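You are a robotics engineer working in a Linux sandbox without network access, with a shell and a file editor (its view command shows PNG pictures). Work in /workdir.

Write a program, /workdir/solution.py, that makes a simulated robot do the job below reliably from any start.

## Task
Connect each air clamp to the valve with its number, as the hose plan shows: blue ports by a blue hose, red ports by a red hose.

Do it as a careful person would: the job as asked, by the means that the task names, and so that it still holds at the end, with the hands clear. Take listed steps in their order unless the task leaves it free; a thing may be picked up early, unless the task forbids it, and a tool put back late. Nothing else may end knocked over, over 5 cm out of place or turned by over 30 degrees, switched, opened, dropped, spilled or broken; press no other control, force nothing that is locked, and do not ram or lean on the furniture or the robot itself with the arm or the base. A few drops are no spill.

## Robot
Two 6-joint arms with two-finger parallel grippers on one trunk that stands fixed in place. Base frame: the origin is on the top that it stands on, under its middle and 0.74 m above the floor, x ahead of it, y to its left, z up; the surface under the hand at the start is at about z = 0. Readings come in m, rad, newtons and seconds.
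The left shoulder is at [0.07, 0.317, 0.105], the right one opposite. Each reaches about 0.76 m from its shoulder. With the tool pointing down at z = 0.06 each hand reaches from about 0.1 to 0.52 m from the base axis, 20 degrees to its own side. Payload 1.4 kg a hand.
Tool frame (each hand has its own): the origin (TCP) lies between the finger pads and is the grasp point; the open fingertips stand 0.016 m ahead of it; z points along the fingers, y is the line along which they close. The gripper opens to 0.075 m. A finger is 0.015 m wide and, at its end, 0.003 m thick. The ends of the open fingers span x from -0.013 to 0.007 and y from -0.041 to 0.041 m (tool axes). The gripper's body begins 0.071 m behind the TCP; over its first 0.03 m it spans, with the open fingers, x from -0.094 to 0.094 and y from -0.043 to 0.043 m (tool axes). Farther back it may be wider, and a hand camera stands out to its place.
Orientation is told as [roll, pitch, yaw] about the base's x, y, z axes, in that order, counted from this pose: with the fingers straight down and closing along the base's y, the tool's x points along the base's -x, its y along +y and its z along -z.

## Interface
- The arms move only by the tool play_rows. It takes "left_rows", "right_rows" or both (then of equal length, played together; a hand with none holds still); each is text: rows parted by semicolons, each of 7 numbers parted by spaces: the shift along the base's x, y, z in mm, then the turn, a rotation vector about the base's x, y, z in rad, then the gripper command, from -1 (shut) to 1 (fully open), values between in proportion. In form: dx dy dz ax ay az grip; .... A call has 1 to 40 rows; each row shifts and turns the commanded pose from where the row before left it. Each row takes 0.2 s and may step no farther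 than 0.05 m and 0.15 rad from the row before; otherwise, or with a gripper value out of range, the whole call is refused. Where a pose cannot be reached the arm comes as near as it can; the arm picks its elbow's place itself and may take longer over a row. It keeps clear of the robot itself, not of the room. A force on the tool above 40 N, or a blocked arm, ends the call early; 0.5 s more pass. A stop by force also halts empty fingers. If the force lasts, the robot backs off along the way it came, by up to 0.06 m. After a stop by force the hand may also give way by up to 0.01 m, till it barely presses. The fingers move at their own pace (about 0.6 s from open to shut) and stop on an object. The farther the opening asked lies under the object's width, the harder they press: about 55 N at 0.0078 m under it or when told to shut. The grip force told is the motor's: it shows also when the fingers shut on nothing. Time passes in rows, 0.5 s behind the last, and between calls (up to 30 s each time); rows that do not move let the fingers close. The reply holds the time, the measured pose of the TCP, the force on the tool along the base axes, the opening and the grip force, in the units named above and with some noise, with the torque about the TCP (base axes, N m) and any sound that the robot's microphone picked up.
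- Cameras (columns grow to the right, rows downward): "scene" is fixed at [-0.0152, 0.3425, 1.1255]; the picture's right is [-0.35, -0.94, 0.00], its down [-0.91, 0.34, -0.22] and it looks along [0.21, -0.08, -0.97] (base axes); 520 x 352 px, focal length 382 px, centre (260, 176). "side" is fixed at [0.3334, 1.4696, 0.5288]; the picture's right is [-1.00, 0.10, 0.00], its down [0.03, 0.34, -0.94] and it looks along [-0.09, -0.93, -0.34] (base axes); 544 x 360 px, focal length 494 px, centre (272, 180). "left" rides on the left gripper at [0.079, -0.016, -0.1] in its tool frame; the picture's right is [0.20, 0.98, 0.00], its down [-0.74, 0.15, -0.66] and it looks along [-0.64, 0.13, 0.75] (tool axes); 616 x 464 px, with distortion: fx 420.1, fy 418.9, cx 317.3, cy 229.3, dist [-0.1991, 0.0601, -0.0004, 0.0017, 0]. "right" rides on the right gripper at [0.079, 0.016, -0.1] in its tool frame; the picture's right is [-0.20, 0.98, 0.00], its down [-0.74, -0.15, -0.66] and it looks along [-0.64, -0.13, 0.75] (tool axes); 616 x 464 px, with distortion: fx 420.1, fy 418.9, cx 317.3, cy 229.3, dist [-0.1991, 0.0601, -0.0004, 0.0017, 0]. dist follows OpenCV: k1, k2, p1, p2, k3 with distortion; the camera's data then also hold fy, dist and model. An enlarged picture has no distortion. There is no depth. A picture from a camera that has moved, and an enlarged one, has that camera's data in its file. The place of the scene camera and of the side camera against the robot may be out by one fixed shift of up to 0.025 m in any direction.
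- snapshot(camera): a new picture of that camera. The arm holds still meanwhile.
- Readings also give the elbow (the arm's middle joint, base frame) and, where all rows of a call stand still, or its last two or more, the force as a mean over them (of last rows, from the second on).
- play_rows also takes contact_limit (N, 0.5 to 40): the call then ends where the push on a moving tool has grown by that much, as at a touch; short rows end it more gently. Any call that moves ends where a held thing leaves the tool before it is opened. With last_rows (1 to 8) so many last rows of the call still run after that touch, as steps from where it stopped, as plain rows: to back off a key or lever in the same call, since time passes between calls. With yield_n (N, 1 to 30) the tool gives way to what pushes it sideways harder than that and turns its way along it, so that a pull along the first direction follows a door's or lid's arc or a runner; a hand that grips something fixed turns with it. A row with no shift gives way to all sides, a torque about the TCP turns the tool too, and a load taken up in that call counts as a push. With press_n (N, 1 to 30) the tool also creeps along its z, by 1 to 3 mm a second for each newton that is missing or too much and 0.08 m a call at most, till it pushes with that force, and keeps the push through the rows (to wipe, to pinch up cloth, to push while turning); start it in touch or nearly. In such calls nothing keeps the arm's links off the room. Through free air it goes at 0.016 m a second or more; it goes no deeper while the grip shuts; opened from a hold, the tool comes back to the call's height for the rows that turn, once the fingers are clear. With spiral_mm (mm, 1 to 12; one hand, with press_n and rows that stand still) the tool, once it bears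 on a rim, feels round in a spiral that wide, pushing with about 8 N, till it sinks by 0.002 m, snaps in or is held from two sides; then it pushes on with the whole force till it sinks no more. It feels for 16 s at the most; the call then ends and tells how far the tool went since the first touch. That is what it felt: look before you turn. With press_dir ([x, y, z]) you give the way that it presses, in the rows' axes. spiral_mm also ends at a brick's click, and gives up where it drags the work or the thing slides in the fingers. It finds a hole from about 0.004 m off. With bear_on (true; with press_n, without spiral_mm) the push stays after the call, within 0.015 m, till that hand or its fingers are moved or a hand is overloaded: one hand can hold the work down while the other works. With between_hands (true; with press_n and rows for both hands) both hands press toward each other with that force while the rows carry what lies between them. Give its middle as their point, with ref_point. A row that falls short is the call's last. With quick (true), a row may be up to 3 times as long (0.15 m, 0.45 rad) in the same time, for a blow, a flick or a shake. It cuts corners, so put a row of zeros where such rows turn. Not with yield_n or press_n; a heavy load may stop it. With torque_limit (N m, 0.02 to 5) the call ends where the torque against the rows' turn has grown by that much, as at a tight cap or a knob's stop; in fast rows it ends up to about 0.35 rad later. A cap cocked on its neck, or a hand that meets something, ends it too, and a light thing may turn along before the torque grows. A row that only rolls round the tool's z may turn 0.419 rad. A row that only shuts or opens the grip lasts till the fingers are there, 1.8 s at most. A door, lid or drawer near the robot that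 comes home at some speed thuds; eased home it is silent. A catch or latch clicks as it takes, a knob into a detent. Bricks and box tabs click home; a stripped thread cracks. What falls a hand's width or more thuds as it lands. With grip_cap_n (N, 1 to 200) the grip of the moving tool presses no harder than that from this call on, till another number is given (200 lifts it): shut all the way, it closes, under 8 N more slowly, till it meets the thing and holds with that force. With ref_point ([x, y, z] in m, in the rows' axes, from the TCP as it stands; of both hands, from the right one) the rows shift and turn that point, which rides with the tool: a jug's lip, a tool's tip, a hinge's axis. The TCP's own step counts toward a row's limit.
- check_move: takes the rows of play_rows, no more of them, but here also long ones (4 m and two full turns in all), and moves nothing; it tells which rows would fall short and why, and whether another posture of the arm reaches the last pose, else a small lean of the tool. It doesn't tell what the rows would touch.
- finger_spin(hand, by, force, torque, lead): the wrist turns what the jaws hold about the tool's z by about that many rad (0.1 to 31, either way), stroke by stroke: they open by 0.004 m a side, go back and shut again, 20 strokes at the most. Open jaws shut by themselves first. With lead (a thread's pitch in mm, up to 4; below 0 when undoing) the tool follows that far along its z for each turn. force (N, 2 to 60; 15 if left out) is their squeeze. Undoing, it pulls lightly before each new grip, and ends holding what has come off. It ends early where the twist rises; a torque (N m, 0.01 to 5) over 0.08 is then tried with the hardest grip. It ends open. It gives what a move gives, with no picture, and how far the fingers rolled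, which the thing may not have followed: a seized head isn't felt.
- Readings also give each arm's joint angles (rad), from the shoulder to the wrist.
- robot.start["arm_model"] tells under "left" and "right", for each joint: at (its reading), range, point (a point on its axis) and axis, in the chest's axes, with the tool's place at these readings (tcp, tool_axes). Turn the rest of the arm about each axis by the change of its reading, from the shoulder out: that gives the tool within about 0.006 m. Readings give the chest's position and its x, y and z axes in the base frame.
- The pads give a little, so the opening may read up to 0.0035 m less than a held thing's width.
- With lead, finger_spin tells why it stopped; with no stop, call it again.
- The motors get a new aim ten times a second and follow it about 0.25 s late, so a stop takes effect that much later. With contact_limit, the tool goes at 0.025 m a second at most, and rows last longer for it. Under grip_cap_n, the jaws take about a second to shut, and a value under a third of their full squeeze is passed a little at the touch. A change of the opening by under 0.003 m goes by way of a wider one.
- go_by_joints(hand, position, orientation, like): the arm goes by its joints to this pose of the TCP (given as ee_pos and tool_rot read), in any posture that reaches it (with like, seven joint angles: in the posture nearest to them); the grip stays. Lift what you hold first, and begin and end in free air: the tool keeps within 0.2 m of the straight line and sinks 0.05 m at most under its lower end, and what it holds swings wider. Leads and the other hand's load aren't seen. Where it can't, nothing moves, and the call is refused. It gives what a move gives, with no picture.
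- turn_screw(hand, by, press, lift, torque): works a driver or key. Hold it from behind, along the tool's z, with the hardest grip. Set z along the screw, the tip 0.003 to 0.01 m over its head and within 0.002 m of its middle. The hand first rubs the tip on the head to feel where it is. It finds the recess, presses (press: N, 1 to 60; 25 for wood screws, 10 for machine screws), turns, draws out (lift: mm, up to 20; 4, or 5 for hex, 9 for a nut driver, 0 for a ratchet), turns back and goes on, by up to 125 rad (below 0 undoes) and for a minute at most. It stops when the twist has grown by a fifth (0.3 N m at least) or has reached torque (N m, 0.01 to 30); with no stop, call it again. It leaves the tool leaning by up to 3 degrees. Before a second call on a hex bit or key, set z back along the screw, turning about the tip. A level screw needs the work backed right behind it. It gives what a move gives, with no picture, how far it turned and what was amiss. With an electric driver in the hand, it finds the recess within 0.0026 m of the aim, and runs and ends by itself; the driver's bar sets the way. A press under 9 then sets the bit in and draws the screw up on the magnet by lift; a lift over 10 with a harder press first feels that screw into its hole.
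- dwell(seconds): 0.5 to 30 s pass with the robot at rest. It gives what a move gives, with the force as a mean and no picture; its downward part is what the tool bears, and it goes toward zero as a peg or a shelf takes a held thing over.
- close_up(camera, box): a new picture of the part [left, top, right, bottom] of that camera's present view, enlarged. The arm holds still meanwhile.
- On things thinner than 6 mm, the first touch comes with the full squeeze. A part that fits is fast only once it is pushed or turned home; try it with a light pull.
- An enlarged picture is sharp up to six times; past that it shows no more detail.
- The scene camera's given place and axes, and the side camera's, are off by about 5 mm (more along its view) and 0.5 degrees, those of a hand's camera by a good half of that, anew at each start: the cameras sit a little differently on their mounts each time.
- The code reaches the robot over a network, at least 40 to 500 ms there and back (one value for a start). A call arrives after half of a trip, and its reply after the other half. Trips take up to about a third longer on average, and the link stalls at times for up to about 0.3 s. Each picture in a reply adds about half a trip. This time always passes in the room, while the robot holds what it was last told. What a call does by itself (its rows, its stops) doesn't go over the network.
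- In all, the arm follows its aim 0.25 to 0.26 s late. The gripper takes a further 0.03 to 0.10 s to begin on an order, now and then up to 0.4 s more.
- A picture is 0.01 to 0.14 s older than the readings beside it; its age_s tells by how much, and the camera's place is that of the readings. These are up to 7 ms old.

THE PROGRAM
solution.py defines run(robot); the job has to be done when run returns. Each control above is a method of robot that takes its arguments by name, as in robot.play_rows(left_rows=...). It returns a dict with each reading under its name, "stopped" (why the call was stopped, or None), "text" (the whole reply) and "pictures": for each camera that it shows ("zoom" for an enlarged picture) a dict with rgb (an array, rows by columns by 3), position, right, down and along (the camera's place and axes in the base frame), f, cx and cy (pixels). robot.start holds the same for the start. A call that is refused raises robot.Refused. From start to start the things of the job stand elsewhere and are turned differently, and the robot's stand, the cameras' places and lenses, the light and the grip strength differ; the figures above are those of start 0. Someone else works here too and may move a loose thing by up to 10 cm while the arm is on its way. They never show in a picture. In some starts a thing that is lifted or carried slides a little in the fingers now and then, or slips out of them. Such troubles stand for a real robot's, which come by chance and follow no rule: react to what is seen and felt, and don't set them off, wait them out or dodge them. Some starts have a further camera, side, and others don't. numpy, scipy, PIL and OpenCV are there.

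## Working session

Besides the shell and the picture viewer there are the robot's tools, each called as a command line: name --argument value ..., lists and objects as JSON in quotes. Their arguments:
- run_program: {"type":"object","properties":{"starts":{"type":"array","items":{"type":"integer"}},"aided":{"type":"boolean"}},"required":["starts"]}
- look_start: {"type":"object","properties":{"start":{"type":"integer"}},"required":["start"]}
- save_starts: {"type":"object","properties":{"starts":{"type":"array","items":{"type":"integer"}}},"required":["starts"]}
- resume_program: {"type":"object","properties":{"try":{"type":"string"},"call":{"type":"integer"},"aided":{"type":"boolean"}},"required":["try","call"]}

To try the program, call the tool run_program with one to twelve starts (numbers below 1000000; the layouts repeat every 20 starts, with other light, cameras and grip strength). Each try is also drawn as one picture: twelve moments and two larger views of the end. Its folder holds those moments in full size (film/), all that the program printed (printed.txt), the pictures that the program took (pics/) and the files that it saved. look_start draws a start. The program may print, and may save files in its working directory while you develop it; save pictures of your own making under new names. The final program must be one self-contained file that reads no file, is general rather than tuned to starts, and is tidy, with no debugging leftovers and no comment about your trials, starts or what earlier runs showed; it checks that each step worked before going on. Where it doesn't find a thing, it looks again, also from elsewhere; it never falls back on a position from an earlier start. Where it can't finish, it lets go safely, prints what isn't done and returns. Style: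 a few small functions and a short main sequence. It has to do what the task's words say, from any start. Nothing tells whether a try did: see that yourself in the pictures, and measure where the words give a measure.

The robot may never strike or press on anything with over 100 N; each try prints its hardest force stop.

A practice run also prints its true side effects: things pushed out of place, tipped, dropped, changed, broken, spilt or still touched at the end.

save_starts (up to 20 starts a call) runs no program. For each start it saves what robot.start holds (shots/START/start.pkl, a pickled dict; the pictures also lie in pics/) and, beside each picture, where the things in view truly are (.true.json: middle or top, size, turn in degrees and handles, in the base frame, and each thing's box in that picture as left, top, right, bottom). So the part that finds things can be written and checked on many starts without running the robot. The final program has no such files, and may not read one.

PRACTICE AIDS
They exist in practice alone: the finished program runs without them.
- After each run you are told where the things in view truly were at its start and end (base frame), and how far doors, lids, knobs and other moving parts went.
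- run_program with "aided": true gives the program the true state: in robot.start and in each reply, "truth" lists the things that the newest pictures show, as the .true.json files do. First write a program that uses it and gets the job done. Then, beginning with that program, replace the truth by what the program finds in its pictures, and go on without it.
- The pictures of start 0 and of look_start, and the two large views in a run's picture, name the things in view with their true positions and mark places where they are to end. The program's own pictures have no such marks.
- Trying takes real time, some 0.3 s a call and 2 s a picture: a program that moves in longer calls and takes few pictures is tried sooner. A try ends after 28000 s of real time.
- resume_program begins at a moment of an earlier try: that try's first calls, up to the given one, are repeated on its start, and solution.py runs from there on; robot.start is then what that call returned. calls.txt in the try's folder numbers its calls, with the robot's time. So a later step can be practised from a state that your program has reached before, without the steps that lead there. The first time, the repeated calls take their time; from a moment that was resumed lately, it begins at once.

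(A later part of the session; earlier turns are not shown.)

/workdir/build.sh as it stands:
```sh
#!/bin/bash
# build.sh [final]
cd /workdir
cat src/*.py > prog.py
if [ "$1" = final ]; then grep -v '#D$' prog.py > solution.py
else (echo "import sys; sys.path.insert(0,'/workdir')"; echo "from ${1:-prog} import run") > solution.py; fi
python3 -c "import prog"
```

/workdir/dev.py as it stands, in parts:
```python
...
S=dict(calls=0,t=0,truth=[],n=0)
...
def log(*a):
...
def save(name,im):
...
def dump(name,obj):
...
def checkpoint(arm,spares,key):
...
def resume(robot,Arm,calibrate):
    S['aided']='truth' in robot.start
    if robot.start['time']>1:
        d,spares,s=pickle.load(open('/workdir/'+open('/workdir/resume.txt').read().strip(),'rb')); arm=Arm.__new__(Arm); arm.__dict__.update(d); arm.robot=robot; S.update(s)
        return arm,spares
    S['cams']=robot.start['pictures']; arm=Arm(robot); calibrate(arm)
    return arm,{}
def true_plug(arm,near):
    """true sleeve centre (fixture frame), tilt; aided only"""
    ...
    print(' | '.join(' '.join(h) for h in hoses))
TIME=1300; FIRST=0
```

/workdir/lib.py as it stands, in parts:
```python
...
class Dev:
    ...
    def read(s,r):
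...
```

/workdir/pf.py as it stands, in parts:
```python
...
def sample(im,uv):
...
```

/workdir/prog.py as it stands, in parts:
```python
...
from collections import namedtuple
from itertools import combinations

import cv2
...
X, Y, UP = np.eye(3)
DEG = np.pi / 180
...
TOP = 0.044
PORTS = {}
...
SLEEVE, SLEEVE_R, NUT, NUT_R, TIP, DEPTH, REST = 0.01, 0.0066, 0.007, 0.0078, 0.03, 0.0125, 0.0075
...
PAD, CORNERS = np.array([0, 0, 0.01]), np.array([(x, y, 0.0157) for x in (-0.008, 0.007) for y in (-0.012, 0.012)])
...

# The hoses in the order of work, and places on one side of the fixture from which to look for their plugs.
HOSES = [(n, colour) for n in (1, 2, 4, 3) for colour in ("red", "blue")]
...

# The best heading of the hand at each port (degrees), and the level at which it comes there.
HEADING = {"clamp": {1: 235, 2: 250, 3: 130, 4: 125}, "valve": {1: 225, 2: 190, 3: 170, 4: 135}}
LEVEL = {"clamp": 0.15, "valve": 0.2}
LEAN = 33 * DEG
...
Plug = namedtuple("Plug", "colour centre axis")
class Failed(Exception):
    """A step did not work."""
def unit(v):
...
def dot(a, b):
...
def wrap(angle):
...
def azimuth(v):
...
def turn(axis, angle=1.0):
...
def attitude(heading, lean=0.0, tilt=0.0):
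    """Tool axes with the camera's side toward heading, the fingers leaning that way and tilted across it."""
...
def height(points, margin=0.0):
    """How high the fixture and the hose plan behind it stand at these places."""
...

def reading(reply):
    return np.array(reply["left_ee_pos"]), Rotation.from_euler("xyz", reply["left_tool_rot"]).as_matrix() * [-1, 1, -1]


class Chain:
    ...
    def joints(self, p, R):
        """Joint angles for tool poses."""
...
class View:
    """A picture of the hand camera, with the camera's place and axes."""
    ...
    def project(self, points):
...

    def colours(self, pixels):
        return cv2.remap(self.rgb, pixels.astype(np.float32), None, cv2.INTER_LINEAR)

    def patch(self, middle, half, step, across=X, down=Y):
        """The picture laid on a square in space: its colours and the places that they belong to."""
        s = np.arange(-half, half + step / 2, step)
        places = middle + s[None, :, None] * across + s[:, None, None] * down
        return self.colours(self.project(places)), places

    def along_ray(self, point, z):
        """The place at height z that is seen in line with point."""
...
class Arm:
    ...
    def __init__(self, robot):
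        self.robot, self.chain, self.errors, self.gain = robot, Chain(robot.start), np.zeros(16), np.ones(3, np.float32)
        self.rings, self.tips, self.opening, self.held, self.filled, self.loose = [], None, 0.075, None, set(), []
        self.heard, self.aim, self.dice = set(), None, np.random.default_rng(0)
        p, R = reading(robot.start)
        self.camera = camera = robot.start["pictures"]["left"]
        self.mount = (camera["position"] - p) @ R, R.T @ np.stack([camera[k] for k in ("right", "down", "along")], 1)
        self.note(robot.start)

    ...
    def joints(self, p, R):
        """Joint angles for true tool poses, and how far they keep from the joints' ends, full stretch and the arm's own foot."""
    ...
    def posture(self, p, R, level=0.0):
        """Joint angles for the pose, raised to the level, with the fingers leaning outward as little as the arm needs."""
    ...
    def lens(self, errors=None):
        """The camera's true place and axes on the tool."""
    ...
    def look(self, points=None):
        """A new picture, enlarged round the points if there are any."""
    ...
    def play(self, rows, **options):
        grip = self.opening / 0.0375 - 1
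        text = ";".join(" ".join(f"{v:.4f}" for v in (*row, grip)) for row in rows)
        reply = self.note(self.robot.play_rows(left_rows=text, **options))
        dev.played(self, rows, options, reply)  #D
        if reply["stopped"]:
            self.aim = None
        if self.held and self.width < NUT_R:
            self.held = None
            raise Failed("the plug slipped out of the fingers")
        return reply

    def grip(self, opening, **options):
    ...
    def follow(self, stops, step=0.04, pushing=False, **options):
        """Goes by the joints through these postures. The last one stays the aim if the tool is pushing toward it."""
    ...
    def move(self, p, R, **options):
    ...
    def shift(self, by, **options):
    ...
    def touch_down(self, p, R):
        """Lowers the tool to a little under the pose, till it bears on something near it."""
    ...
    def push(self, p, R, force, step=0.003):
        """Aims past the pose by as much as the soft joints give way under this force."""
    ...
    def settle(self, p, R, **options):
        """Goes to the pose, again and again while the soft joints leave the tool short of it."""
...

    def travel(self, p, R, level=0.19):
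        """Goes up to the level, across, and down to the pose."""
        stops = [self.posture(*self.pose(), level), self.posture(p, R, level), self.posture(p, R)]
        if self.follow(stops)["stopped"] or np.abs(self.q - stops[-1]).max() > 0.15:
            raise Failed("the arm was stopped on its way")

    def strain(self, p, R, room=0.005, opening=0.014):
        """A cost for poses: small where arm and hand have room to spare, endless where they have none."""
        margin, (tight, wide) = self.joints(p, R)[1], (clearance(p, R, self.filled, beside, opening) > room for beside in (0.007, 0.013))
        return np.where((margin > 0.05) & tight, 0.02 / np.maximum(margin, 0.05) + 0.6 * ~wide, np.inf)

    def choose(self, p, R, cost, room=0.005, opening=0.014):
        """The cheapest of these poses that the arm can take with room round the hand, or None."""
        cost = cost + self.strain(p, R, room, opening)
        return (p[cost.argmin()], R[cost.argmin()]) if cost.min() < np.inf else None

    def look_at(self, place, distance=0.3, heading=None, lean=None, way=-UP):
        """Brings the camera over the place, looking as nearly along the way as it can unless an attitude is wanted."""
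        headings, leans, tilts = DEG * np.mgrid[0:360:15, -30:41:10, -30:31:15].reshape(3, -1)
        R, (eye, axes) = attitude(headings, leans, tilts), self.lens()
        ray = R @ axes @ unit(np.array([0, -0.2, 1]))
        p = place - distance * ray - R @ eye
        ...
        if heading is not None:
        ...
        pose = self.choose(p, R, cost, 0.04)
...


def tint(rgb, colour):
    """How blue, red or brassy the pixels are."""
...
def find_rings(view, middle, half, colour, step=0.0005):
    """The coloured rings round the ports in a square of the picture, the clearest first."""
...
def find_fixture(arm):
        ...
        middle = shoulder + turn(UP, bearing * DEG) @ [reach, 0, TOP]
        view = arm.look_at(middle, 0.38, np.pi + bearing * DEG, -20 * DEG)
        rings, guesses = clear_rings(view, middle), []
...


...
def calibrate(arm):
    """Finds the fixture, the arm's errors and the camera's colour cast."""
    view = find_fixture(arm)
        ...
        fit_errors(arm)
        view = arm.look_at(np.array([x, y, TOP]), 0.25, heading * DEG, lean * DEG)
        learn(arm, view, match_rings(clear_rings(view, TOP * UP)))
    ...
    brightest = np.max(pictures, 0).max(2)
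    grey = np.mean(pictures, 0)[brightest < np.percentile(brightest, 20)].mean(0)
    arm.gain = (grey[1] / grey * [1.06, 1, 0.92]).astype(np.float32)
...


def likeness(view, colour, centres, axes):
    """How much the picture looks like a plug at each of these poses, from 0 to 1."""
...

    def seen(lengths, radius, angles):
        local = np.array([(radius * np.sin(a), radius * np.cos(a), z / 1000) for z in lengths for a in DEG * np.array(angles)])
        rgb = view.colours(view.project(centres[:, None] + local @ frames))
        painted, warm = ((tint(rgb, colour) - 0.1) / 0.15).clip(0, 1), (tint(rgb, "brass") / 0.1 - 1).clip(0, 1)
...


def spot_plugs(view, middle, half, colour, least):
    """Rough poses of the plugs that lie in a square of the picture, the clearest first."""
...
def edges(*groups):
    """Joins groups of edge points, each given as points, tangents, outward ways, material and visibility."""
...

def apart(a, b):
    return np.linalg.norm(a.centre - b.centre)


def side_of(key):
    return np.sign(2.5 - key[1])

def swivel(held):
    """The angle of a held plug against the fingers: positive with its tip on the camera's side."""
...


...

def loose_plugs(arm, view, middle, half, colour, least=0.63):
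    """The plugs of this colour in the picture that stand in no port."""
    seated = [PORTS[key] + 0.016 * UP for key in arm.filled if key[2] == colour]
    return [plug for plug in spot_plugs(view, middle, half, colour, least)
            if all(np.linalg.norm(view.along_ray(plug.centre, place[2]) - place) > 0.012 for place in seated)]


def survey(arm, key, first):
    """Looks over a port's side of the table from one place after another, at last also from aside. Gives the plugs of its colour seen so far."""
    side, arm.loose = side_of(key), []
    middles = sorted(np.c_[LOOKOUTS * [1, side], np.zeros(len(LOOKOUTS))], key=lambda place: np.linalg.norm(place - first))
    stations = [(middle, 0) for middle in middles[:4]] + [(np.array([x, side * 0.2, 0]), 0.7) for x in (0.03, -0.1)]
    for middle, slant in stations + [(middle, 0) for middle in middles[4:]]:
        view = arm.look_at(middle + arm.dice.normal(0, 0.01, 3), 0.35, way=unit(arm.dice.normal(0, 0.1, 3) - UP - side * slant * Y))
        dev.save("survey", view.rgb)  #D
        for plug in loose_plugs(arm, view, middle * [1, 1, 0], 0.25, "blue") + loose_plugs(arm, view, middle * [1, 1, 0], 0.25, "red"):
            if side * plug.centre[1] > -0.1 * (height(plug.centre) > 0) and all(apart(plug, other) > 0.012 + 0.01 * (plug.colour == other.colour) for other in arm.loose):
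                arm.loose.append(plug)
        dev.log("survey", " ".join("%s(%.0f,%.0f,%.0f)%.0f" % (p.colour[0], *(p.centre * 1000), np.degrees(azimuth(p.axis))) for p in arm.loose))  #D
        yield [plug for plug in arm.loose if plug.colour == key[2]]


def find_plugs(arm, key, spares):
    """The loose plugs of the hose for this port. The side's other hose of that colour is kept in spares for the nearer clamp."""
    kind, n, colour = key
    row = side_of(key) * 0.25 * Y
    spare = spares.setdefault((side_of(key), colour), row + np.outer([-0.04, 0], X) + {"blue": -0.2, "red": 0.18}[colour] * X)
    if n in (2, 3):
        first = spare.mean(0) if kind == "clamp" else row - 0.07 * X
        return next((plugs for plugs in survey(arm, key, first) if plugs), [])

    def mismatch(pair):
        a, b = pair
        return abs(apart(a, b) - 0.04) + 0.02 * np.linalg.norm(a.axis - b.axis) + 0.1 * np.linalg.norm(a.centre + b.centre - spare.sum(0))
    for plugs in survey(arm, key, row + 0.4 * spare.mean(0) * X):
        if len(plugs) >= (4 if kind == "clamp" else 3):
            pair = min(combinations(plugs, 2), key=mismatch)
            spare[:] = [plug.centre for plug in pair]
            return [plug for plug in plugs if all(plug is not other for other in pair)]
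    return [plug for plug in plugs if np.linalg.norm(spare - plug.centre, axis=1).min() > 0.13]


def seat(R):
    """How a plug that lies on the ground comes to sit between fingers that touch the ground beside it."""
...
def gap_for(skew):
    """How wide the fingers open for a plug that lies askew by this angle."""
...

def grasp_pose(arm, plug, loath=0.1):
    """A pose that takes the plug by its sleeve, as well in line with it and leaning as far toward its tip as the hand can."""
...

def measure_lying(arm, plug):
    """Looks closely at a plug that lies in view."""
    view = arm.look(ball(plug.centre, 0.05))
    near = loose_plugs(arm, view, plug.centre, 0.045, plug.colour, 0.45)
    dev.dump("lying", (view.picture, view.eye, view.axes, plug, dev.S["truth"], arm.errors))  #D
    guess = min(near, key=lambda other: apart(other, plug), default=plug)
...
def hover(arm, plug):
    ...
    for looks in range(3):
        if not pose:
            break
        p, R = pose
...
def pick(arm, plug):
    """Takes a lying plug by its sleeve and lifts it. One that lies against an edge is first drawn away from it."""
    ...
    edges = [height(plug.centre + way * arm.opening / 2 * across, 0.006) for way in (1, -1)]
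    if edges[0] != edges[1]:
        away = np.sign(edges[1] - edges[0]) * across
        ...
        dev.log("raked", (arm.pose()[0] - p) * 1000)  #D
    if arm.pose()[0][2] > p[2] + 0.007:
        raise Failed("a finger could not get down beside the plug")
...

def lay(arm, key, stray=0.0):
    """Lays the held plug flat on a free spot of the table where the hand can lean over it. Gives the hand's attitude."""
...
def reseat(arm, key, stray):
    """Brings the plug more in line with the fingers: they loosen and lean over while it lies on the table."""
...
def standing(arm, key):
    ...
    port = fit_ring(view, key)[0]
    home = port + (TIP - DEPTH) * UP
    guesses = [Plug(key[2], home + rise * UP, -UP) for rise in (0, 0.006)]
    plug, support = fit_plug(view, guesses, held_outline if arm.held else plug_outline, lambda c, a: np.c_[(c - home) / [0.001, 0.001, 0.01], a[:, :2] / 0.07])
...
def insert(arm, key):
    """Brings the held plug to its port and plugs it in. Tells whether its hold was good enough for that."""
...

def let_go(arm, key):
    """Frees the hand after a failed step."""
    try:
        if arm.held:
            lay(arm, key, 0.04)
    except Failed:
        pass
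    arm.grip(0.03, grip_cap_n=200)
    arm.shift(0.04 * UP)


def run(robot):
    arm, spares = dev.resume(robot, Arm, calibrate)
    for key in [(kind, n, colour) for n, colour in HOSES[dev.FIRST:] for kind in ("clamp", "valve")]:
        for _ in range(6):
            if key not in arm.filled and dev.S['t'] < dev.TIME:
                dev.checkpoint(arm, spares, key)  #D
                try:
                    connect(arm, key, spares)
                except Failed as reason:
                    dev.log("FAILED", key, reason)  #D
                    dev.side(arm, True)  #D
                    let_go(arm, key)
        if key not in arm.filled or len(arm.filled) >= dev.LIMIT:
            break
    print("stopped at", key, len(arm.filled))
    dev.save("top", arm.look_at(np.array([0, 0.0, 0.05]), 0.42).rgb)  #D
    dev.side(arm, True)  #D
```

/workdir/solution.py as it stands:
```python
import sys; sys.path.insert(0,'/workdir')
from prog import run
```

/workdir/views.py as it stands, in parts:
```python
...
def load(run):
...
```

```bash
cd /workdir && python3 - <<'E'
import re
def sub(f,a,b,n=1):
    s=open(f).read(); assert s.count(a)>=1,(f,a); open(f,'w').write(s.replace(a,b,n))
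def between(f,a,b,new):
    s=open(f).read(); i=s.index(a); j=s.index(b,i) if b else len(s); open(f,'w').write(s[:i]+new+s[j:])
A,B,C,D,Z=['src/%s.py'%n for n in('a_core','b_calib','c_plugs','d_steps','z_main')]
sub(A,"from itertools import combinations\n","")
between(A,"# The hoses in the order of work","# The best heading",'''# The ports in the order of work, and places on one side of the fixture at which to look for hoses.
ORDER = [(kind, n, colour) for n in (1, 2, 4, 3) for colour in ("red", "blue") for kind in ("clamp", "valve")]
LOOKOUTS = np.array([(0.02, 0.26), (0.15, 0.26), (-0.16, 0.22), (-0.05, 0.12), (0.12, 0.1), (0.2, 0.38), (0, 0.42), (-0.2, 0.36)])

# A hose is traced in strides; it is between these numbers of them long.
STRIDE, STRIDES = 0.008, (44, 56)

''')
sub(A,"3: 130, 4: 125}","3: 90, 4: 125}")
sub(A,'''        self.heard, self.aim, self.dice = set(), None, np.random.default_rng(0)
''','''        self.heard, self.aim, self.dice = set(), None, np.random.default_rng(0)
        self.unhidden = np.ones(robot.start["pictures"]["left"]["rgb"].shape[:2], np.float32)
''')
sub(A,'''    def colours(self, pixels):
        return cv2.remap(self.rgb, pixels.astype(np.float32), None, cv2.INTER_LINEAR)

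''','')
sub(A,"return self.colours(self.project(places)), places","return sample(self.rgb, self.project(places)), places")
sub(A,'''def reading(reply):''','''def sample(image, pixels, outside=0):
    return cv2.remap(image, pixels.astype(np.float32), None, cv2.INTER_LINEAR, borderValue=outside)


def reading(reply):''')
s=open(C).read(); s=s.replace("view.colours(","sample(view.rgb, "); open(C,'w').write(s)
sub(A,'''        if reply["stopped"]:
            self.aim = None''','''        if reply["stopped"] or "out of reach" in reply["text"]:
            self.aim = None''')
between(A,"    def travel(","    def strain(",'''    def travel(self, p, R, level=0.19):
        """Goes up to the level, across, and down to the pose. If a hose catches it, it goes back and tries from a little aside."""
        start, axes = self.pose()
        for _ in range(3):
            stops = [self.posture(*self.pose(), level), self.posture(p, R, level), self.posture(p, R)]
            stopped = self.follow(stops, 0.04 if self.opening else 0.02)["stopped"]
            if not stopped and np.abs(self.q - stops[-1]).max() < 0.15:
                return
            if stopped and np.linalg.norm((self.pose()[0] - start)[:2]) < 0.08:
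                self.move(start + 0.015 * UP, axes, step=0.02)
                self.shift(0.04 * unit(self.dice.normal(size=3) * [1, 1, 0]) + 0.01 * UP, step=0.02)
            elif stopped:
                break
        raise Failed("the arm was stopped on its way")

''')
between(A,"    def look_at(",None,'''    def look_at(self, points, distance, earlier=(), heading=None, lean=None):
        """Takes a picture of as many of the points as it can, from above and away from the earlier views, or with a wanted attitude."""
        headings, leans, tilts, rays = DEG * np.mgrid[0:360:15, -30:41:10, -30:31:15, -19:-2:8].reshape(4, -1)
        R, (eye, axes) = attitude(headings, leans, tilts), self.lens()
        ways = (R @ axes @ np.c_[0 * rays, np.sin(rays), np.cos(rays)][..., None])[..., 0]
        eyes = (points.min(0) + points.max(0)) / 2 - distance * ways
        p, shown = eyes - R @ eye, sample(self.unhidden, View(self.camera, eyes[:, None], R @ axes).project(points))
        cost = 2 * ways[:, 2] - 4 * shown.mean(1) + np.abs(rays + 11 * DEG) + 100 * np.maximum(0.17 - p[:, 2], 0) * (heading is None)
        cost += 0.1 * np.abs(self.joints(p, R)[0] - self.q).max(1) + sum(1.5 * np.exp(-dot(eyes - view.eye, eyes - view.eye) / 0.1 ** 2) for view in earlier)
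        if heading is not None:
            cost += 5 * (np.abs(wrap(headings - heading)) + np.abs(leans - lean) + np.abs(tilts)) + 100 * np.maximum(0.12 - p[:, 2], 0)
        pose = self.choose(p, R, cost, 0.04)
        if pose:
            self.travel(*pose)
        return self.look()
''')
sub(B,"arm.look_at(middle, 0.38, np.pi + bearing * DEG, -20 * DEG)","arm.look_at(middle[None], 0.38, heading=np.pi + bearing * DEG, lean=-20 * DEG)")
sub(B,"arm.look_at(np.array([x, y, TOP]), 0.25, heading * DEG, lean * DEG)","arm.look_at(np.array([[x, y, TOP]]), 0.25, heading=heading * DEG, lean=lean * DEG)")
sub(B,'''    grey = np.mean(pictures''','''    arm.unhidden = np.float32(cv2.blur(np.float32(brightest < np.percentile(brightest, [15, 70]).mean()), (15, 15)) < 0.3)
    grey = np.mean(pictures''')
sub(B,"the arm's errors and the camera's colour cast","the arm's errors, what the open fingers hide and the camera's colour cast")
open(C,'a').write('''

def hose_evidence(arm, views, colour):
    """A function that tells of points in how many of the pictures a hose is seen there, and in how many it is seen not to be."""
    gaps = [cv2.distanceTransform(np.uint8(tint(view.rgb, colour) < 0.2), cv2.DIST_L2, 3) for view in views]

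    def evidence(points):
        shown, denied = 0, 0
        for view, gap in zip(views, gaps):
            pixels = view.project(points)
            match = np.exp(-(sample(gap, pixels, 99) * np.linalg.norm(points - view.eye, axis=-1) / view.focal[0] / 0.0025) ** 2)
            shown, denied = shown + match, denied + (1 - match) * sample(arm.unhidden, pixels)
        return shown, denied
    return evidence


def trace(arm, views, plug):
    """Follows a plug's hose through space. Gives its course, which points of it are sure, and the loose plug that it ends at."""
    evidence, arrivals = hose_evidence(arm, views, plug.colour), []
    ends = [other for other in arm.loose if other.colour == plug.colour and apart(other, plug) > 0.012]
    courses, ways, merits = (plug.centre - 0.012 * plug.axis)[None, None], -plug.axis[None], np.zeros(1)
    for strides in range(1, STRIDES[1]):
        turned = unit(ways[:, None] + np.r_[np.zeros((1, 3)), arm.dice.normal(0, 0.3, (49, 3))])
        points = courses[:, -1:] + STRIDE * turned
        shown, denied = evidence(points)
        gains = merits[:, None] + np.interp(shown, [0, 1, 2, 3, 6], [0, 0.3, 1.3, 2, 3]) - 0.6 * denied - 3 * (1 - dot(turned, ways[:, None]))
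        best = np.argsort(-gains.ravel())[:3000]
        firsts = np.unique(np.round(points.reshape(-1, 3)[best] / 0.003) @ [1, 1e3, 1e6], return_index=True)[1]
        old, new = np.divmod(best[np.sort(firsts)][:300], 50)
        ways, points = turned[old, new], points[old, new]
        retraced = (np.linalg.norm(courses[old, :-3] - points[:, None], axis=-1) < 0.008).any(1)
        courses = np.concatenate([courses[old], points[:, None]], 1)
        merits = gains[old, new] - 2 * retraced - 300 * np.maximum(height(points, -0.004) - 0.002 - points[:, 2], 0)
        if strides == STRIDES[0]:
            arrivals.append((-np.inf, courses[merits.argmax()], None))
        for end in ends if strides >= STRIDES[0] else ():
            there = (np.linalg.norm(points - end.centre, axis=1) < 0.009) & (ways @ end.axis > 0.6)
            arrivals += [(merit / strides, course, end) for merit, course in zip(merits[there], courses[there])]
    merit, course, end = max(arrivals, key=lambda arrival: arrival[0])
    sure = evidence(course[None])[0][0] > 1.5
    dev.traced(arm, views, plug, course, evidence(course[None]), end, arrivals)  #D
    return course, sure, end if sure.mean() > 0.8 else None
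''')
sub(D,'''def apart(a, b):
    return np.linalg.norm(a.centre - b.centre)


''','')
sub(C,'''def likeness(''','''def apart(a, b):
    return np.linalg.norm(a.centre - b.centre)


def likeness(''')
sub(D,'''def swivel(held):''','''def other_end(key):
    return ("valve" if key[0] == "clamp" else "clamp", *key[1:])


def seated(key):
    return Plug(key[2], PORTS[key] + (TIP - DEPTH) * UP, -UP)


def swivel(held):''')
between(D,"def loose_plugs(","def seat(R):",'''def loose_plugs(arm, view, middle, half, colour, least=0.63):
    """The plugs of this colour in the picture that stand in no port."""
    places = [seated(key).centre for key in arm.filled if key[2] == colour]
    return [plug for plug in spot_plugs(view, middle, half, colour, least)
            if all(np.linalg.norm(view.along_ray(plug.centre, place[2]) - place) > 0.012 for place in places)]


def area(middle, half_length, heights=(0,)):
    return np.array([middle * [1, 1, 0] + (x * half_length, y, z) for x in (-1, -0.5, 0, 0.5, 1) for y in (-0.05, 0, 0.05) for z in heights])


def survey(arm, points, views, distance):
    """Adds a picture of the points to the views, and the loose plugs in it to those that the arm knows of."""
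    views.append(arm.look_at(points + arm.dice.normal(0, 0.008, 3), distance, views))
    found = [plug for colour in ("blue", "red") for plug in loose_plugs(arm, views[-1], points.mean(0) * [1, 1, 0], 0.25, colour)]
    arm.loose += [plug for plug in found if all(apart(plug, other) > 0.006 for other in arm.loose)]
    dev.log("survey", " ".join("%s(%.0f,%.0f,%.0f)%.0f" % (p.colour[0], *(p.centre * 1000), np.degrees(azimuth(p.axis))) for p in found))  #D


def free_plug(arm, key):
    """A plug of a hose of the port's colour on the port's side: of the hose nearest to the middle, the one nearer to the valves."""
    side, views = side_of(key), []
    first = 0 if key[1] in (1, 4) else {"red": 0.15, "blue": -0.16}[key[2]]
    for x, y in sorted(LOOKOUTS, key=lambda place: np.hypot(place[0] - first, 2 * (place[1] - 0.26))):
        survey(arm, area(np.array([x, side * y, 0]), 0.1), views, 0.35)
        plugs = [plug for plug in arm.loose if plug.colour == key[2] and side * plug.centre[1] > -0.1 * (height(plug.centre) > 0)]
        if plugs:
            nearest = min(plugs, key=lambda plug: abs(plug.centre[0]))
            return max(plugs, key=lambda plug: plug.centre[0] - (apart(plug, nearest) > 0.06) + 2 * bool(grasp_pose(arm, plug, fussy=True)))
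    raise Failed("no plug was found for it")


def follow_hose(arm, plug, side):
    """Looks at a plug's hose from one place after another till it is traced to its other plug. Gives what trace gives."""
    views, points = [], area(plug.centre + side * 0.05 * Y, 0.14, (0.01, 0.1))
    survey(arm, points, views, 0.38)
    for _ in range(5):
        survey(arm, points, views, 0.38 if len(views) < 4 else 0.3)
        course, sure, end = trace(arm, views, plug)
        if end and len(views) > 2:
            break
        if sure.mean() > 0.5:
            points = np.r_[course[::4], course[-1:]]
    return course, sure, end


''')
between(D,"def grasp_pose(","def measure_lying(",'''def grasp_pose(arm, plug, loath=0.1, fussy=False):
    """A pose that takes the plug by its sleeve, as well in line with it and leaning as far toward its tip as the hand can."""
    skew, tilt = (20, 20) if fussy else (65, 30)
    skews, leans, tilts = DEG * np.mgrid[-skew:skew + 1:5, -47.5:33:5, -tilt:tilt + 1:10].reshape(3, -1)
    R, error = attitude(azimuth(plug.axis) + skews, leans, tilts), np.clip(plug.centre[2] - height(plug.centre) - REST, -0.005, 0.005) * UP
    p = plug.centre - error - np.einsum("nij,nj->ni", R, seat(R).centre) + 0.015 * np.sin(skews)[:, None] ** 2 * R[:, :, 0] * [1, 1, 0]
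    cost = np.abs(skews) + 4 * skews ** 2 + 2 * np.abs(tilts) - 1.0 * leans + loath * Rotation.from_matrix(R @ arm.pose()[1].T).magnitude()
    pose = arm.choose(p, R, cost, opening=gap_for(skews))
    return pose and (pose[0] + error, pose[1])


''')
sub(D,'''    near = loose_plugs(arm, view, plug.centre, 0.045, plug.colour, 0.45)
''','''    near = [other for other in loose_plugs(arm, view, plug.centre, 0.045, plug.colour, 0.45) if apart(other, plug) < 0.025]
''')
between(D,'''    if edges[0] != edges[1]:''','''    if arm.pose()[0][2] > p[2] + 0.007:''','''    if edges[0] != edges[1] and (arm.opening + 0.003) * abs(R[2, 1]) < 0.011:
        away = np.sign(edges[1] - edges[0]) * across
        arm.shift(0.012 * away - 0.002 * UP, step=0.004)
        p = p + 0.014 * away
        arm.touch_down(p, R)
        dev.log("raked", (arm.pose()[0] - p) * 1000)  #D
    if abs(R[2, 1]) > 0.1:
        arm.push(arm.pose()[0], R, -4 * UP, step=0.01)
''')
between(D,"def lay(","    if not pose:\n        raise Failed(\"there is no room",'''def table_spots(arm, key):
    """Places and headings for a plug on the port's side of the table, with a cost for what is in the way there."""
    x, y, headings = np.mgrid[-0.2:0.15:0.02, 0.23:0.36:0.02, 0:2 * np.pi:10 * DEG].reshape(3, -1)
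    spots, ways = np.c_[x, side_of(key) * y, np.full(len(x), REST)], turn(UP, headings) @ X
    cost = 100 * (height(spots + 0.02 * ways, 0.015) + height(spots - 0.02 * ways, 0.015))
    for other in arm.loose:
        cost += sum(weight * np.maximum(0.045 - np.linalg.norm(spots - back * ways - other.centre, axis=1), 0) for back, weight in ((0, 150), (0.05, 40)))
    if other_end(key) in arm.filled:
        cost += 50 * np.maximum(np.linalg.norm(spots - PORTS[other_end(key)], axis=1) - 0.26, 0)
    return spots, headings, cost


def tow(arm, key, course, sure):
    """Takes a hose a little behind its loose plug, where its course begins, and lays that end out on the open table."""
    steps, backs, leans, tilts = np.mgrid[4:len(course) - 18, 0:2, -30:31:15, -15:16:15].reshape(4, -1)
    points, ways = course[steps], unit(course[steps - 2] - course[steps + 2])
    R = attitude(azimuth(ways) + np.pi * backs, leans * DEG, tilts * DEG)
    p = np.maximum(points, (height(points, 0.01) + REST)[:, None] * UP - [1, 1, 0]) - R @ PAD
    cost = 0.08 * np.abs(steps - 7) + 2 * np.abs(ways[:, 2]) + DEG * (np.abs(leans) + 2 * np.abs(tilts)) + 10 * ~sure[steps] + arm.dice.normal(0, 0.1, len(p))
    cost += 30 * np.maximum(height(points, 0.016) - points[:, 2], 0) + arm.strain(p, R, opening=0.028)
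    if cost.min() > 10:
        raise Failed("its hose is out of reach")
    step, p, R, way, lean = (values[cost.argmin()] for values in (steps, p, R, ways, leans))
    dev.log("tow", step, course[0] * 1000, "at", p * 1000, "way %.0f slope %.2f" % (np.degrees(azimuth(way)), way[2]), "h%.0f b%.0f" % (np.degrees(azimuth(R[:, 0])), lean), cost.min())  #D
    arm.opening = 0.028
    arm.travel(p + 0.04 * UP, R)
    arm.settle(p + 0.025 * UP, R, contact_limit=15)
    dev.save("tow", arm.look().rgb)  #D
    arm.touch_down(p, R)
    arm.grip(0, grip_cap_n=6)
    dev.log("hose width", arm.width * 1000, (arm.pose()[0] - p) * 1000)  #D
    if arm.width < 0.002:
        raise Failed("the fingers did not close on the hose")
    spots, headings, cost = table_spots(arm, key)
    turns = wrap(headings - azimuth(way))
    targets, axes = spots - STRIDE * step * turn(UP, headings) @ X + 0.008 * UP, turn(UP, turns) @ R
    goal = np.array([-0.06, side_of(key) * 0.27, 0]) + arm.dice.normal(0, 0.015, 3)
    cost += 12 * np.linalg.norm(spots - goal, axis=1) + np.abs(wrap(headings + side_of(key) * 120 * DEG)) + 10 * (np.abs(turns) > 110 * DEG)
    cost += 100 * np.maximum(np.linalg.norm(targets - course[-1], axis=1) - STRIDE * (len(course) - step - 10), 0)
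    pose = arm.choose(targets - axes @ PAD, axes, cost)
    if pose:
        dev.log("tow to", pose[0] * 1000, "h%.0f" % np.degrees(azimuth(pose[1][:, 0])))  #D
        arm.travel(*pose, level=0.06 + min(STRIDE * step, 0.08))
        dev.save("towed", arm.look().rgb)  #D
        dev.log("hose width", arm.width * 1000)  #D
    let_go(arm, key)


def lay(arm, key, stray=0.0):
    """Lays the held plug flat on a free spot of the table where the hand can lean over it. Gives the hand's attitude."""
    held, (here, axes), (spots, headings, cost) = arm.held, arm.pose(), table_spots(arm, key)
    flat, leaning = attitude(headings, np.clip(90 * DEG - swivel(held), -40 * DEG, LEAN)), attitude(headings, LEAN)
    cost += 12 * np.linalg.norm(spots - here - arm.dice.normal(0, stray, 3), axis=1) + np.abs(wrap(headings - azimuth(axes @ held.axis)))
    cost += 40 * np.maximum(-0.08 - spots[:, 0], 0) * (key[1] in (1, 4))
    pose = arm.choose(spots - flat @ held.centre + 0.003 * UP, flat, cost + arm.strain(spots - leaning @ seat(leaning[0]).centre, leaning))
''')
sub(D,'''    home = port + (TIP - DEPTH) * UP
''','''    home = port + (TIP - DEPTH) * UP
''')
open(Z,'w').write('''

def let_go(arm, key):
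    """Frees the hand. A plug that it holds is first laid on the table."""
    try:
        if arm.held:
            lay(arm, key, 0.04)
    except Failed:
        pass
    arm.grip(0.03, grip_cap_n=200)
    arm.shift(0.04 * UP, step=0.02)


def fetch(arm, key):
    """Picks up a plug of the right hose for this port. One that lies awkwardly is first towed into the open."""
    tows, fumbled = 0, False
    for _ in range(6):
        arm.grip(0.075)
        arm.loose, hose = [], None
        if other_end(key) in arm.filled:
            course, sure, plug = follow_hose(arm, seated(other_end(key)), side_of(key))
            hose = course[::-1], sure[::-1]
        else:
            plug = free_plug(arm, key)
        arm.loose = [other for other in arm.loose if not plug or apart(other, plug) > 0.015]
        try:
            if plug and not fumbled and grasp_pose(arm, plug, fussy=tows % 3 < 2):
                fumbled = True
                return pick(arm, plug)
            tows, fumbled = tows + 1, False
            tow(arm, key, *hose or follow_hose(arm, plug, side_of(key))[:2])
        except Failed as reason:
            dev.log("FAILED", key, reason)  #D
            dev.side(arm, True)  #D
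            let_go(arm, key)
    raise Failed("its plug could not be picked up")


def connect(arm, key):
    """Fetches a plug and pushes it into this port, setting it right between the fingers where that is needed."""
    fetch(arm, key)
    for stray in (0, 0.02, 0.04):
        if insert(arm, key):
            return
        reseat(arm, key, stray)
    if not insert(arm, key):
        raise Failed("its plug does not sit well between the fingers")


def inspect(arm):
    """Looks over all the ports from above for any that has lost its plug. The hand ends high over the fixture."""
    arm.grip(0.075)
    arm.heard -= {"pop"}
    views = []
    for group in ("clamp", (1, 2)), ("valve", (1, 2, 3, 4)), ("clamp", (3, 4)):
        for _ in range(2):
            views.append(arm.look_at(np.array([port for (kind, n, _), port in PORTS.items() if kind == group[0] and n in group[1]]), 0.3, views))
            dev.save("top", views[-1].rgb)  #D
            arm.filled -= {key for key in arm.filled if any(score > 0.72 for _, score in find_rings(views[-1], PORTS[key], 0.008, key[2]))}
    dev.log("inspected", len(arm.filled))  #D


def run(robot):
    arm = dev.resume(robot, Arm, calibrate)
    order = ORDER[dev.FIRST:dev.LIMIT]
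    for _ in range(40):
        missing = sorted((key for key in order if key not in arm.filled), key=lambda key: other_end(key) not in arm.filled)
        if not missing or dev.S['t'] > dev.TIME:
            break
        dev.checkpoint(arm, None, missing[0])  #D
        try:
            connect(arm, missing[0])
        except Failed as reason:
            dev.log("FAILED", missing[0], reason)  #D
            dev.side(arm, True)  #D
            let_go(arm, missing[0])
        if "pop" in arm.heard or arm.filled >= set(order):
            inspect(arm)
    print("missing", missing[:2], len(arm.filled))
    dev.side(arm, True)  #D
''')
sub('dev.py',"        return arm,spares\n","        return arm\n")
sub('dev.py',"    return arm,{}\n","    return arm\n")
sub('dev.py',"TIME=1300; FIRST=0",'''def traced(arm,views,plug,course,ev,end,arrivals):
    best={}
    for m,c,e in arrivals:
        if e is not None: k=tuple((e.centre*1000).round()[:2]); best[k]=max(best.get(k,(-9,0)),(round(float(m),2),len(c)))
    log('trace',len(views),''.join('%d'%round(x) for x in ev[0][0]),'denied %.2f'%ev[1].mean(),'end',course[-1]*1000,' '.join('(%d,%d):%.2f/%d'%(*k,*v) for k,v in best.items()))
    ims=[]
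    for v in views:
        im=v.rgb.clip(0,255).astype(np.uint8).copy()
        for i,(p,s) in enumerate(zip(v.project(course),ev[0][0])):
            cv2.circle(im,tuple(int(x) for x in p),2,(0,255,0) if s>1.5 else (255,255,0),-1)
        ims.append(im)
    S['ims']=ims
    if S.get('offline'): return
    if len(views)>2: save('trace',np.hstack(ims))
    dump('trace',([(dict(v.picture,rgb=v.rgb.clip(0,255).astype(np.uint8)),v.eye,v.axes) for v in views[-1 if len(views)>2 else 0:]],plug,arm.loose,arm.unhidden>0.5))
TIME=1500; FIRST=0''')
E
./build.sh && cat > t33.py <<'E'
import numpy as np, time
from prog import *
import prog, views as V
run='runs/038_start207'; arm,pics=V.load(run)
P=[cv2.imread(run+'/pics/000_left.png')[:,:,::-1]]+[cv2.imread(pics[c])[:,:,::-1] for c in sorted(pics)[:6]]
b=np.max(P,0).max(2); arm.unhidden=np.float32(cv2.blur(np.float32(b<np.percentile(b,[15,70]).mean()),(15,15))<0.3)
def travel(p,R,level=0): arm.q=arm.joints(p,R)[0]
arm.travel=travel; arm.look=lambda: arm.view(arm.camera)
for n in (1,2,4,3):
  for dist in (0.34,0.38,0.42):
    key=('clamp',n,'red'); pts=area(seated(key).centre+side_of(key)*0.05*Y,0.14,(0.01,0.1)); vs=[]; out=[]; cov=0
    for i in range(4):
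        t=time.time(); v=arm.look_at(pts,dist,vs); vs.append(v); p,R=arm.pose(); c=sample(arm.unhidden,v.project(pts[None]))[0]; cov=cov+c
        out.append('%s h%.0f z%.0f c%.2f/%.2f'%((v.eye*1000).round(),np.degrees(azimuth(R[:,0])),p[2]*1000,c.mean(),(cov>1.5).mean()))
    print(n,dist,' | '.join(out),'%.2fs'%(time.time()-t))
E
python3 t33.py
```

```text
1 0.34 [-112.  195.  372.] h83 z252 c1.00/0.00 | [-77.   8. 314.] h-102 z230 c0.97/0.97 | [ 10. 256. 392.] h-15 z262 c0.93/1.00 | [ 29. 148. 389.] h-38 z261 c0.89/1.00 0.16s
1 0.38 [ 11. 261. 432.] h-15 z302 c0.97/0.00 | [-65.  -6. 358.] h-75 z265 c0.93/0.90 | [ 31. 141. 428.] h-38 z301 c0.93/0.97 | [-122.  112.  398.] h-53 z278 c0.90/0.97 0.16s
1 0.42 [-56.  40. 433.] h-55 z320 c0.90/0.00 | [ -85. -111.  309.] h-80 z246 c0.90/0.83 | [-10. -28. 401.] h-65 z296 c0.87/0.93 | [-83.  78. 443.] h-53 z323 c0.93/0.93 0.18s
2 0.34 [-101.  254.  392.] h0 z262 c1.00/0.00 | [-56. 156. 389.] h-23 z261 c1.00/1.00 | [-61.   2. 323.] h-75 z223 c0.83/1.00 | [-273.  288.  331.] h123 z226 c0.87/1.00 0.16s
2 0.38 [-52. 149. 428.] h-23 z301 c1.00/0.00 | [-52. 149. 428.] h-23 z301 c1.00/1.00 | [-52. 149. 428.] h-23 z301 c1.00/1.00 | [-52. 149. 428.] h-23 z301 c1.00/1.00 0.30s
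2 0.42 [-52. 149. 428.] h-23 z301 c1.00/0.00 | [-52. 149. 428.] h-23 z301 c1.00/1.00 | [-52. 149. 428.] h-23 z301 c1.00/1.00 | [-52. 149. 428.] h-23 z301 c1.00/1.00 0.14s
4 0.34 [ -41. -152.  386.] h-102 z257 c0.97/0.00 | [-191. -249.  326.] h-135 z233 c0.97/0.93 | [-92.   8. 295.] h87 z218 c0.97/1.00 | [-198. -116.  307.] h180 z213 c1.00/1.00 0.16s
4 0.38 [ -47. -145.  425.] h-102 z296 c0.97/0.00 | [-178. -251.  383.] h-125 z278 c0.97/0.93 | [-222. -104.  337.] h180 z243 c1.00/1.00 | [-59.  15. 353.] h46 z250 c0.97/1.00 0.14s
4 0.42 [-113.    5.  394.] h46 z291 c0.97/0.00 | [-154. -167.  439.] h-121 z321 c0.97/0.93 | [-271. -237.  366.] h-150 z273 c1.00/1.00 | [ -53. -138.  464.] h-102 z335 c0.93/1.00 0.14s
3 0.34 [-152. -207.  389.] h-110 z267 c1.00/0.00 | [-291. -249.  326.] h-135 z233 c0.97/0.97 | [-78. -73. 366.] h23 z246 c1.00/1.00 | [-298. -116.  307.] h180 z213 c1.00/1.00 0.14s
3 0.38 [-147. -145.  425.] h-102 z296 c0.97/0.00 | [-283. -201.  383.] h-140 z278 c0.97/0.93 | [-76. -57. 403.] h23 z283 c1.00/1.00 | [-322. -104.  337.] h180 z243 c1.00/1.00 0.14s
3 0.42 [-153. -138.  464.] h-102 z335 c0.93/0.00 | [-328. -190.  401.] h-155 z296 c1.00/0.93 | [-443. -147.  273.] h-170 z209 c1.00/1.00 | [-371. -237.  366.] h-150 z273 c1.00/1.00 0.15s
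```

```bash
cd /workdir && cat > ed.py <<'E'
def sub(f,a,b,n=1):
    s=open(f).read(); assert s.count(a)>=1,(f,a); open(f,'w').write(s.replace(a,b,n))
def between(f,a,b,new):
    s=open(f).read(); i=s.index(a); j=s.index(b,i) if b else len(s); open(f,'w').write(s[:i]+new+s[j:])
A,B,C,D,Z=['/workdir/src/%s.py'%n for n in('a_core','b_calib','c_plugs','d_steps','z_main')]
E
python3 - <<'E'
from ed import *
between(A,"        headings, leans, tilts, rays = DEG","        if heading is not None:",'''        headings, leans, tilts, rays, nearer = np.mgrid[0:360:15, -30:41:10, -30:31:15, -11:-20:-8, 0:2].reshape(5, -1)
        headings, leans, tilts, rays = DEG * np.array([headings, leans, tilts, rays])
        R, (eye, axes) = attitude(headings, leans, tilts), self.lens()
        ways = (R @ axes @ np.c_[0 * rays, np.sin(rays), np.cos(rays)][..., None])[..., 0]
        eyes = (points.min(0) + points.max(0)) / 2 - (distance - 0.05 * nearer)[:, None] * ways
        p, shown = eyes - R @ eye, sample(self.unhidden, View(self.camera, eyes[:, None], R @ axes).project(points))
        cost = 2 * ways[:, 2] - 4 * shown.mean(1) - 0.5 * rays + 0.2 * nearer + 100 * np.maximum(0.17 - p[:, 2], 0) * (heading is None)
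        cost += 0.25 * np.abs(self.joints(p, R)[0] - self.q).max(1) + sum(1.5 * np.exp(-dot(eyes - view.eye, eyes - view.eye) / 0.1 ** 2) for view in earlier)
''')
sub(A,"+ np.abs(tilts)) + 100 * np.maximum(0.12 - p[:, 2], 0)","+ np.abs(tilts) + nearer) + 100 * np.maximum(0.12 - p[:, 2], 0)")
sub(D,"survey(arm, points, views, 0.38)","survey(arm, points, views, 0.36)")
sub(D,"0.38 if len(views) < 4 else 0.3","0.36 if len(views) < 4 else 0.3")
E
./build.sh; sed -i 's/(0.34,0.38,0.42)/(0.36,0.3)/' t33.py; python3 t33.py; cat >> t33.py <<'E'
for x,y in LOOKOUTS:
  for s in (1,-1):
    pts=area(np.array([x,s*y,0]),0.1); v=arm.look_at(pts,0.35); p,R=arm.pose(); print((x,s*y),(v.eye*1000).round(),'h%.0f'%np.degrees(azimuth(R[:,0])),sample(arm.unhidden,v.project(pts[None])).mean().round(2),end=' | ')
  print()
E
python3 t33.py | tail -8 | sed 's/np.float64//g'
```

```text
1 0.36 [-119.  194.  391.] h83 z271 c1.00/0.00 | [-36. 168. 359.] h75 z229 c0.93/0.93 | [-243.  272.  304.] h120 z225 c0.93/1.00 | [-147.  -17.  287.] h-115 z220 c0.97/1.00 0.17s
1 0.3 [-133.  131.  307.] h-105 z213 c1.00/0.00 | [-18.  18. 284.] h-87 z199 c0.97/0.97 | [-22. 177. 351.] h-53 z224 c0.83/1.00 | [-41. 385. 293.] h23 z188 c0.83/1.00 0.19s
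2 0.36 [-119.   11.  291.] h-87 z207 c0.97/0.00 | [-143.  243.  359.] h0 z229 c0.87/0.83 | [-50. 151. 357.] h-20 z235 c0.80/0.87 | [ -7.  74. 321.] h-45 z221 c0.77/0.93 0.20s
2 0.3 [-118.   18.  284.] h-87 z199 c0.97/0.00 | [-141.  242.  349.] h0 z219 c0.83/0.80 | [-51. 153. 347.] h-20 z225 c0.80/0.83 | [-46. 299. 284.] h5 z170 c0.77/0.83 0.19s
4 0.36 [ -44. -149.  406.] h-102 z276 c0.97/0.00 | [-203. -251.  342.] h-135 z249 c0.97/0.93 | [  43. -211.  363.] h-90 z235 c0.97/1.00 | [-135. -100.  366.] h-113 z245 c1.00/1.00 0.21s
4 0.3 [ -57. -258.  344.] h-108 z231 c1.00/0.00 | [  42. -159.  349.] h-90 z219 c0.93/0.93 | [-153. -289.  294.] h-120 z201 c0.97/1.00 | [ -92. -130.  326.] h-128 z205 c0.89/1.00 0.22s
3 0.36 [-144. -149.  406.] h-102 z276 c0.97/0.00 | [-303. -251.  342.] h-135 z249 c0.97/0.93 | [  21. -157.  340.] h-78 z218 c0.93/1.00 | [-180. -280.  343.] h-123 z231 c0.87/1.00 0.20s
3 0.3 [-155. -233.  347.] h-125 z225 c0.93/0.00 | [ -46. -169.  349.] h-105 z219 c0.93/0.90 | [-270. -197.  294.] h-150 z201 c0.87/0.97 | [-180.  -18.  267.] h87 z190 c0.97/1.00 0.20s
((0.02), (0.26)) [-102.  228.  326.] h113 1.0 | ((0.02), (-0.26)) [ -47. -239.  343.] h15 1.0 | 
((0.15), (0.26)) [ 28. 228. 326.] h113 1.0 | ((0.15), (-0.26)) [   4. -105.  278.] h70 1.0 | 
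((-0.16), (0.22)) [-151.  251.  298.] h-15 1.0 | ((-0.16), (-0.22)) [-176. -142.  341.] h-132 1.0 | 
((-0.05), (0.12)) [-32.  -8. 325.] h-63 1.0 | ((-0.05), (-0.12)) [-102. -107.  346.] h-113 1.0 | 
((0.12), (0.1)) [ 41. 105. 341.] h-57 0.99 | ((0.12), (-0.1)) [ 58. -53. 341.] h-98 1.0 | 
((0.2), (0.38)) [110. 257. 315.] h-70 1.0 | ((0.2), (-0.38)) [  81. -286.  316.] h-128 1.0 | 
((0.0), (0.42)) [-13. 368. 346.] h-23 1.0 | ((0.0), (-0.42)) [ -16. -342.  341.] h-132 1.0 | 
((-0.2), (0.36)) [-139.  307.  341.] h-5 1.0 | ((-0.2), (-0.36)) [-228. -314.  346.] h-158 1.0 | 
```

```bash
cd /workdir && sed -i 's/TIME=1500; FIRST=0/TIME=800; FIRST=8/' dev.py && ./build.sh
```

```text
(no output)
```

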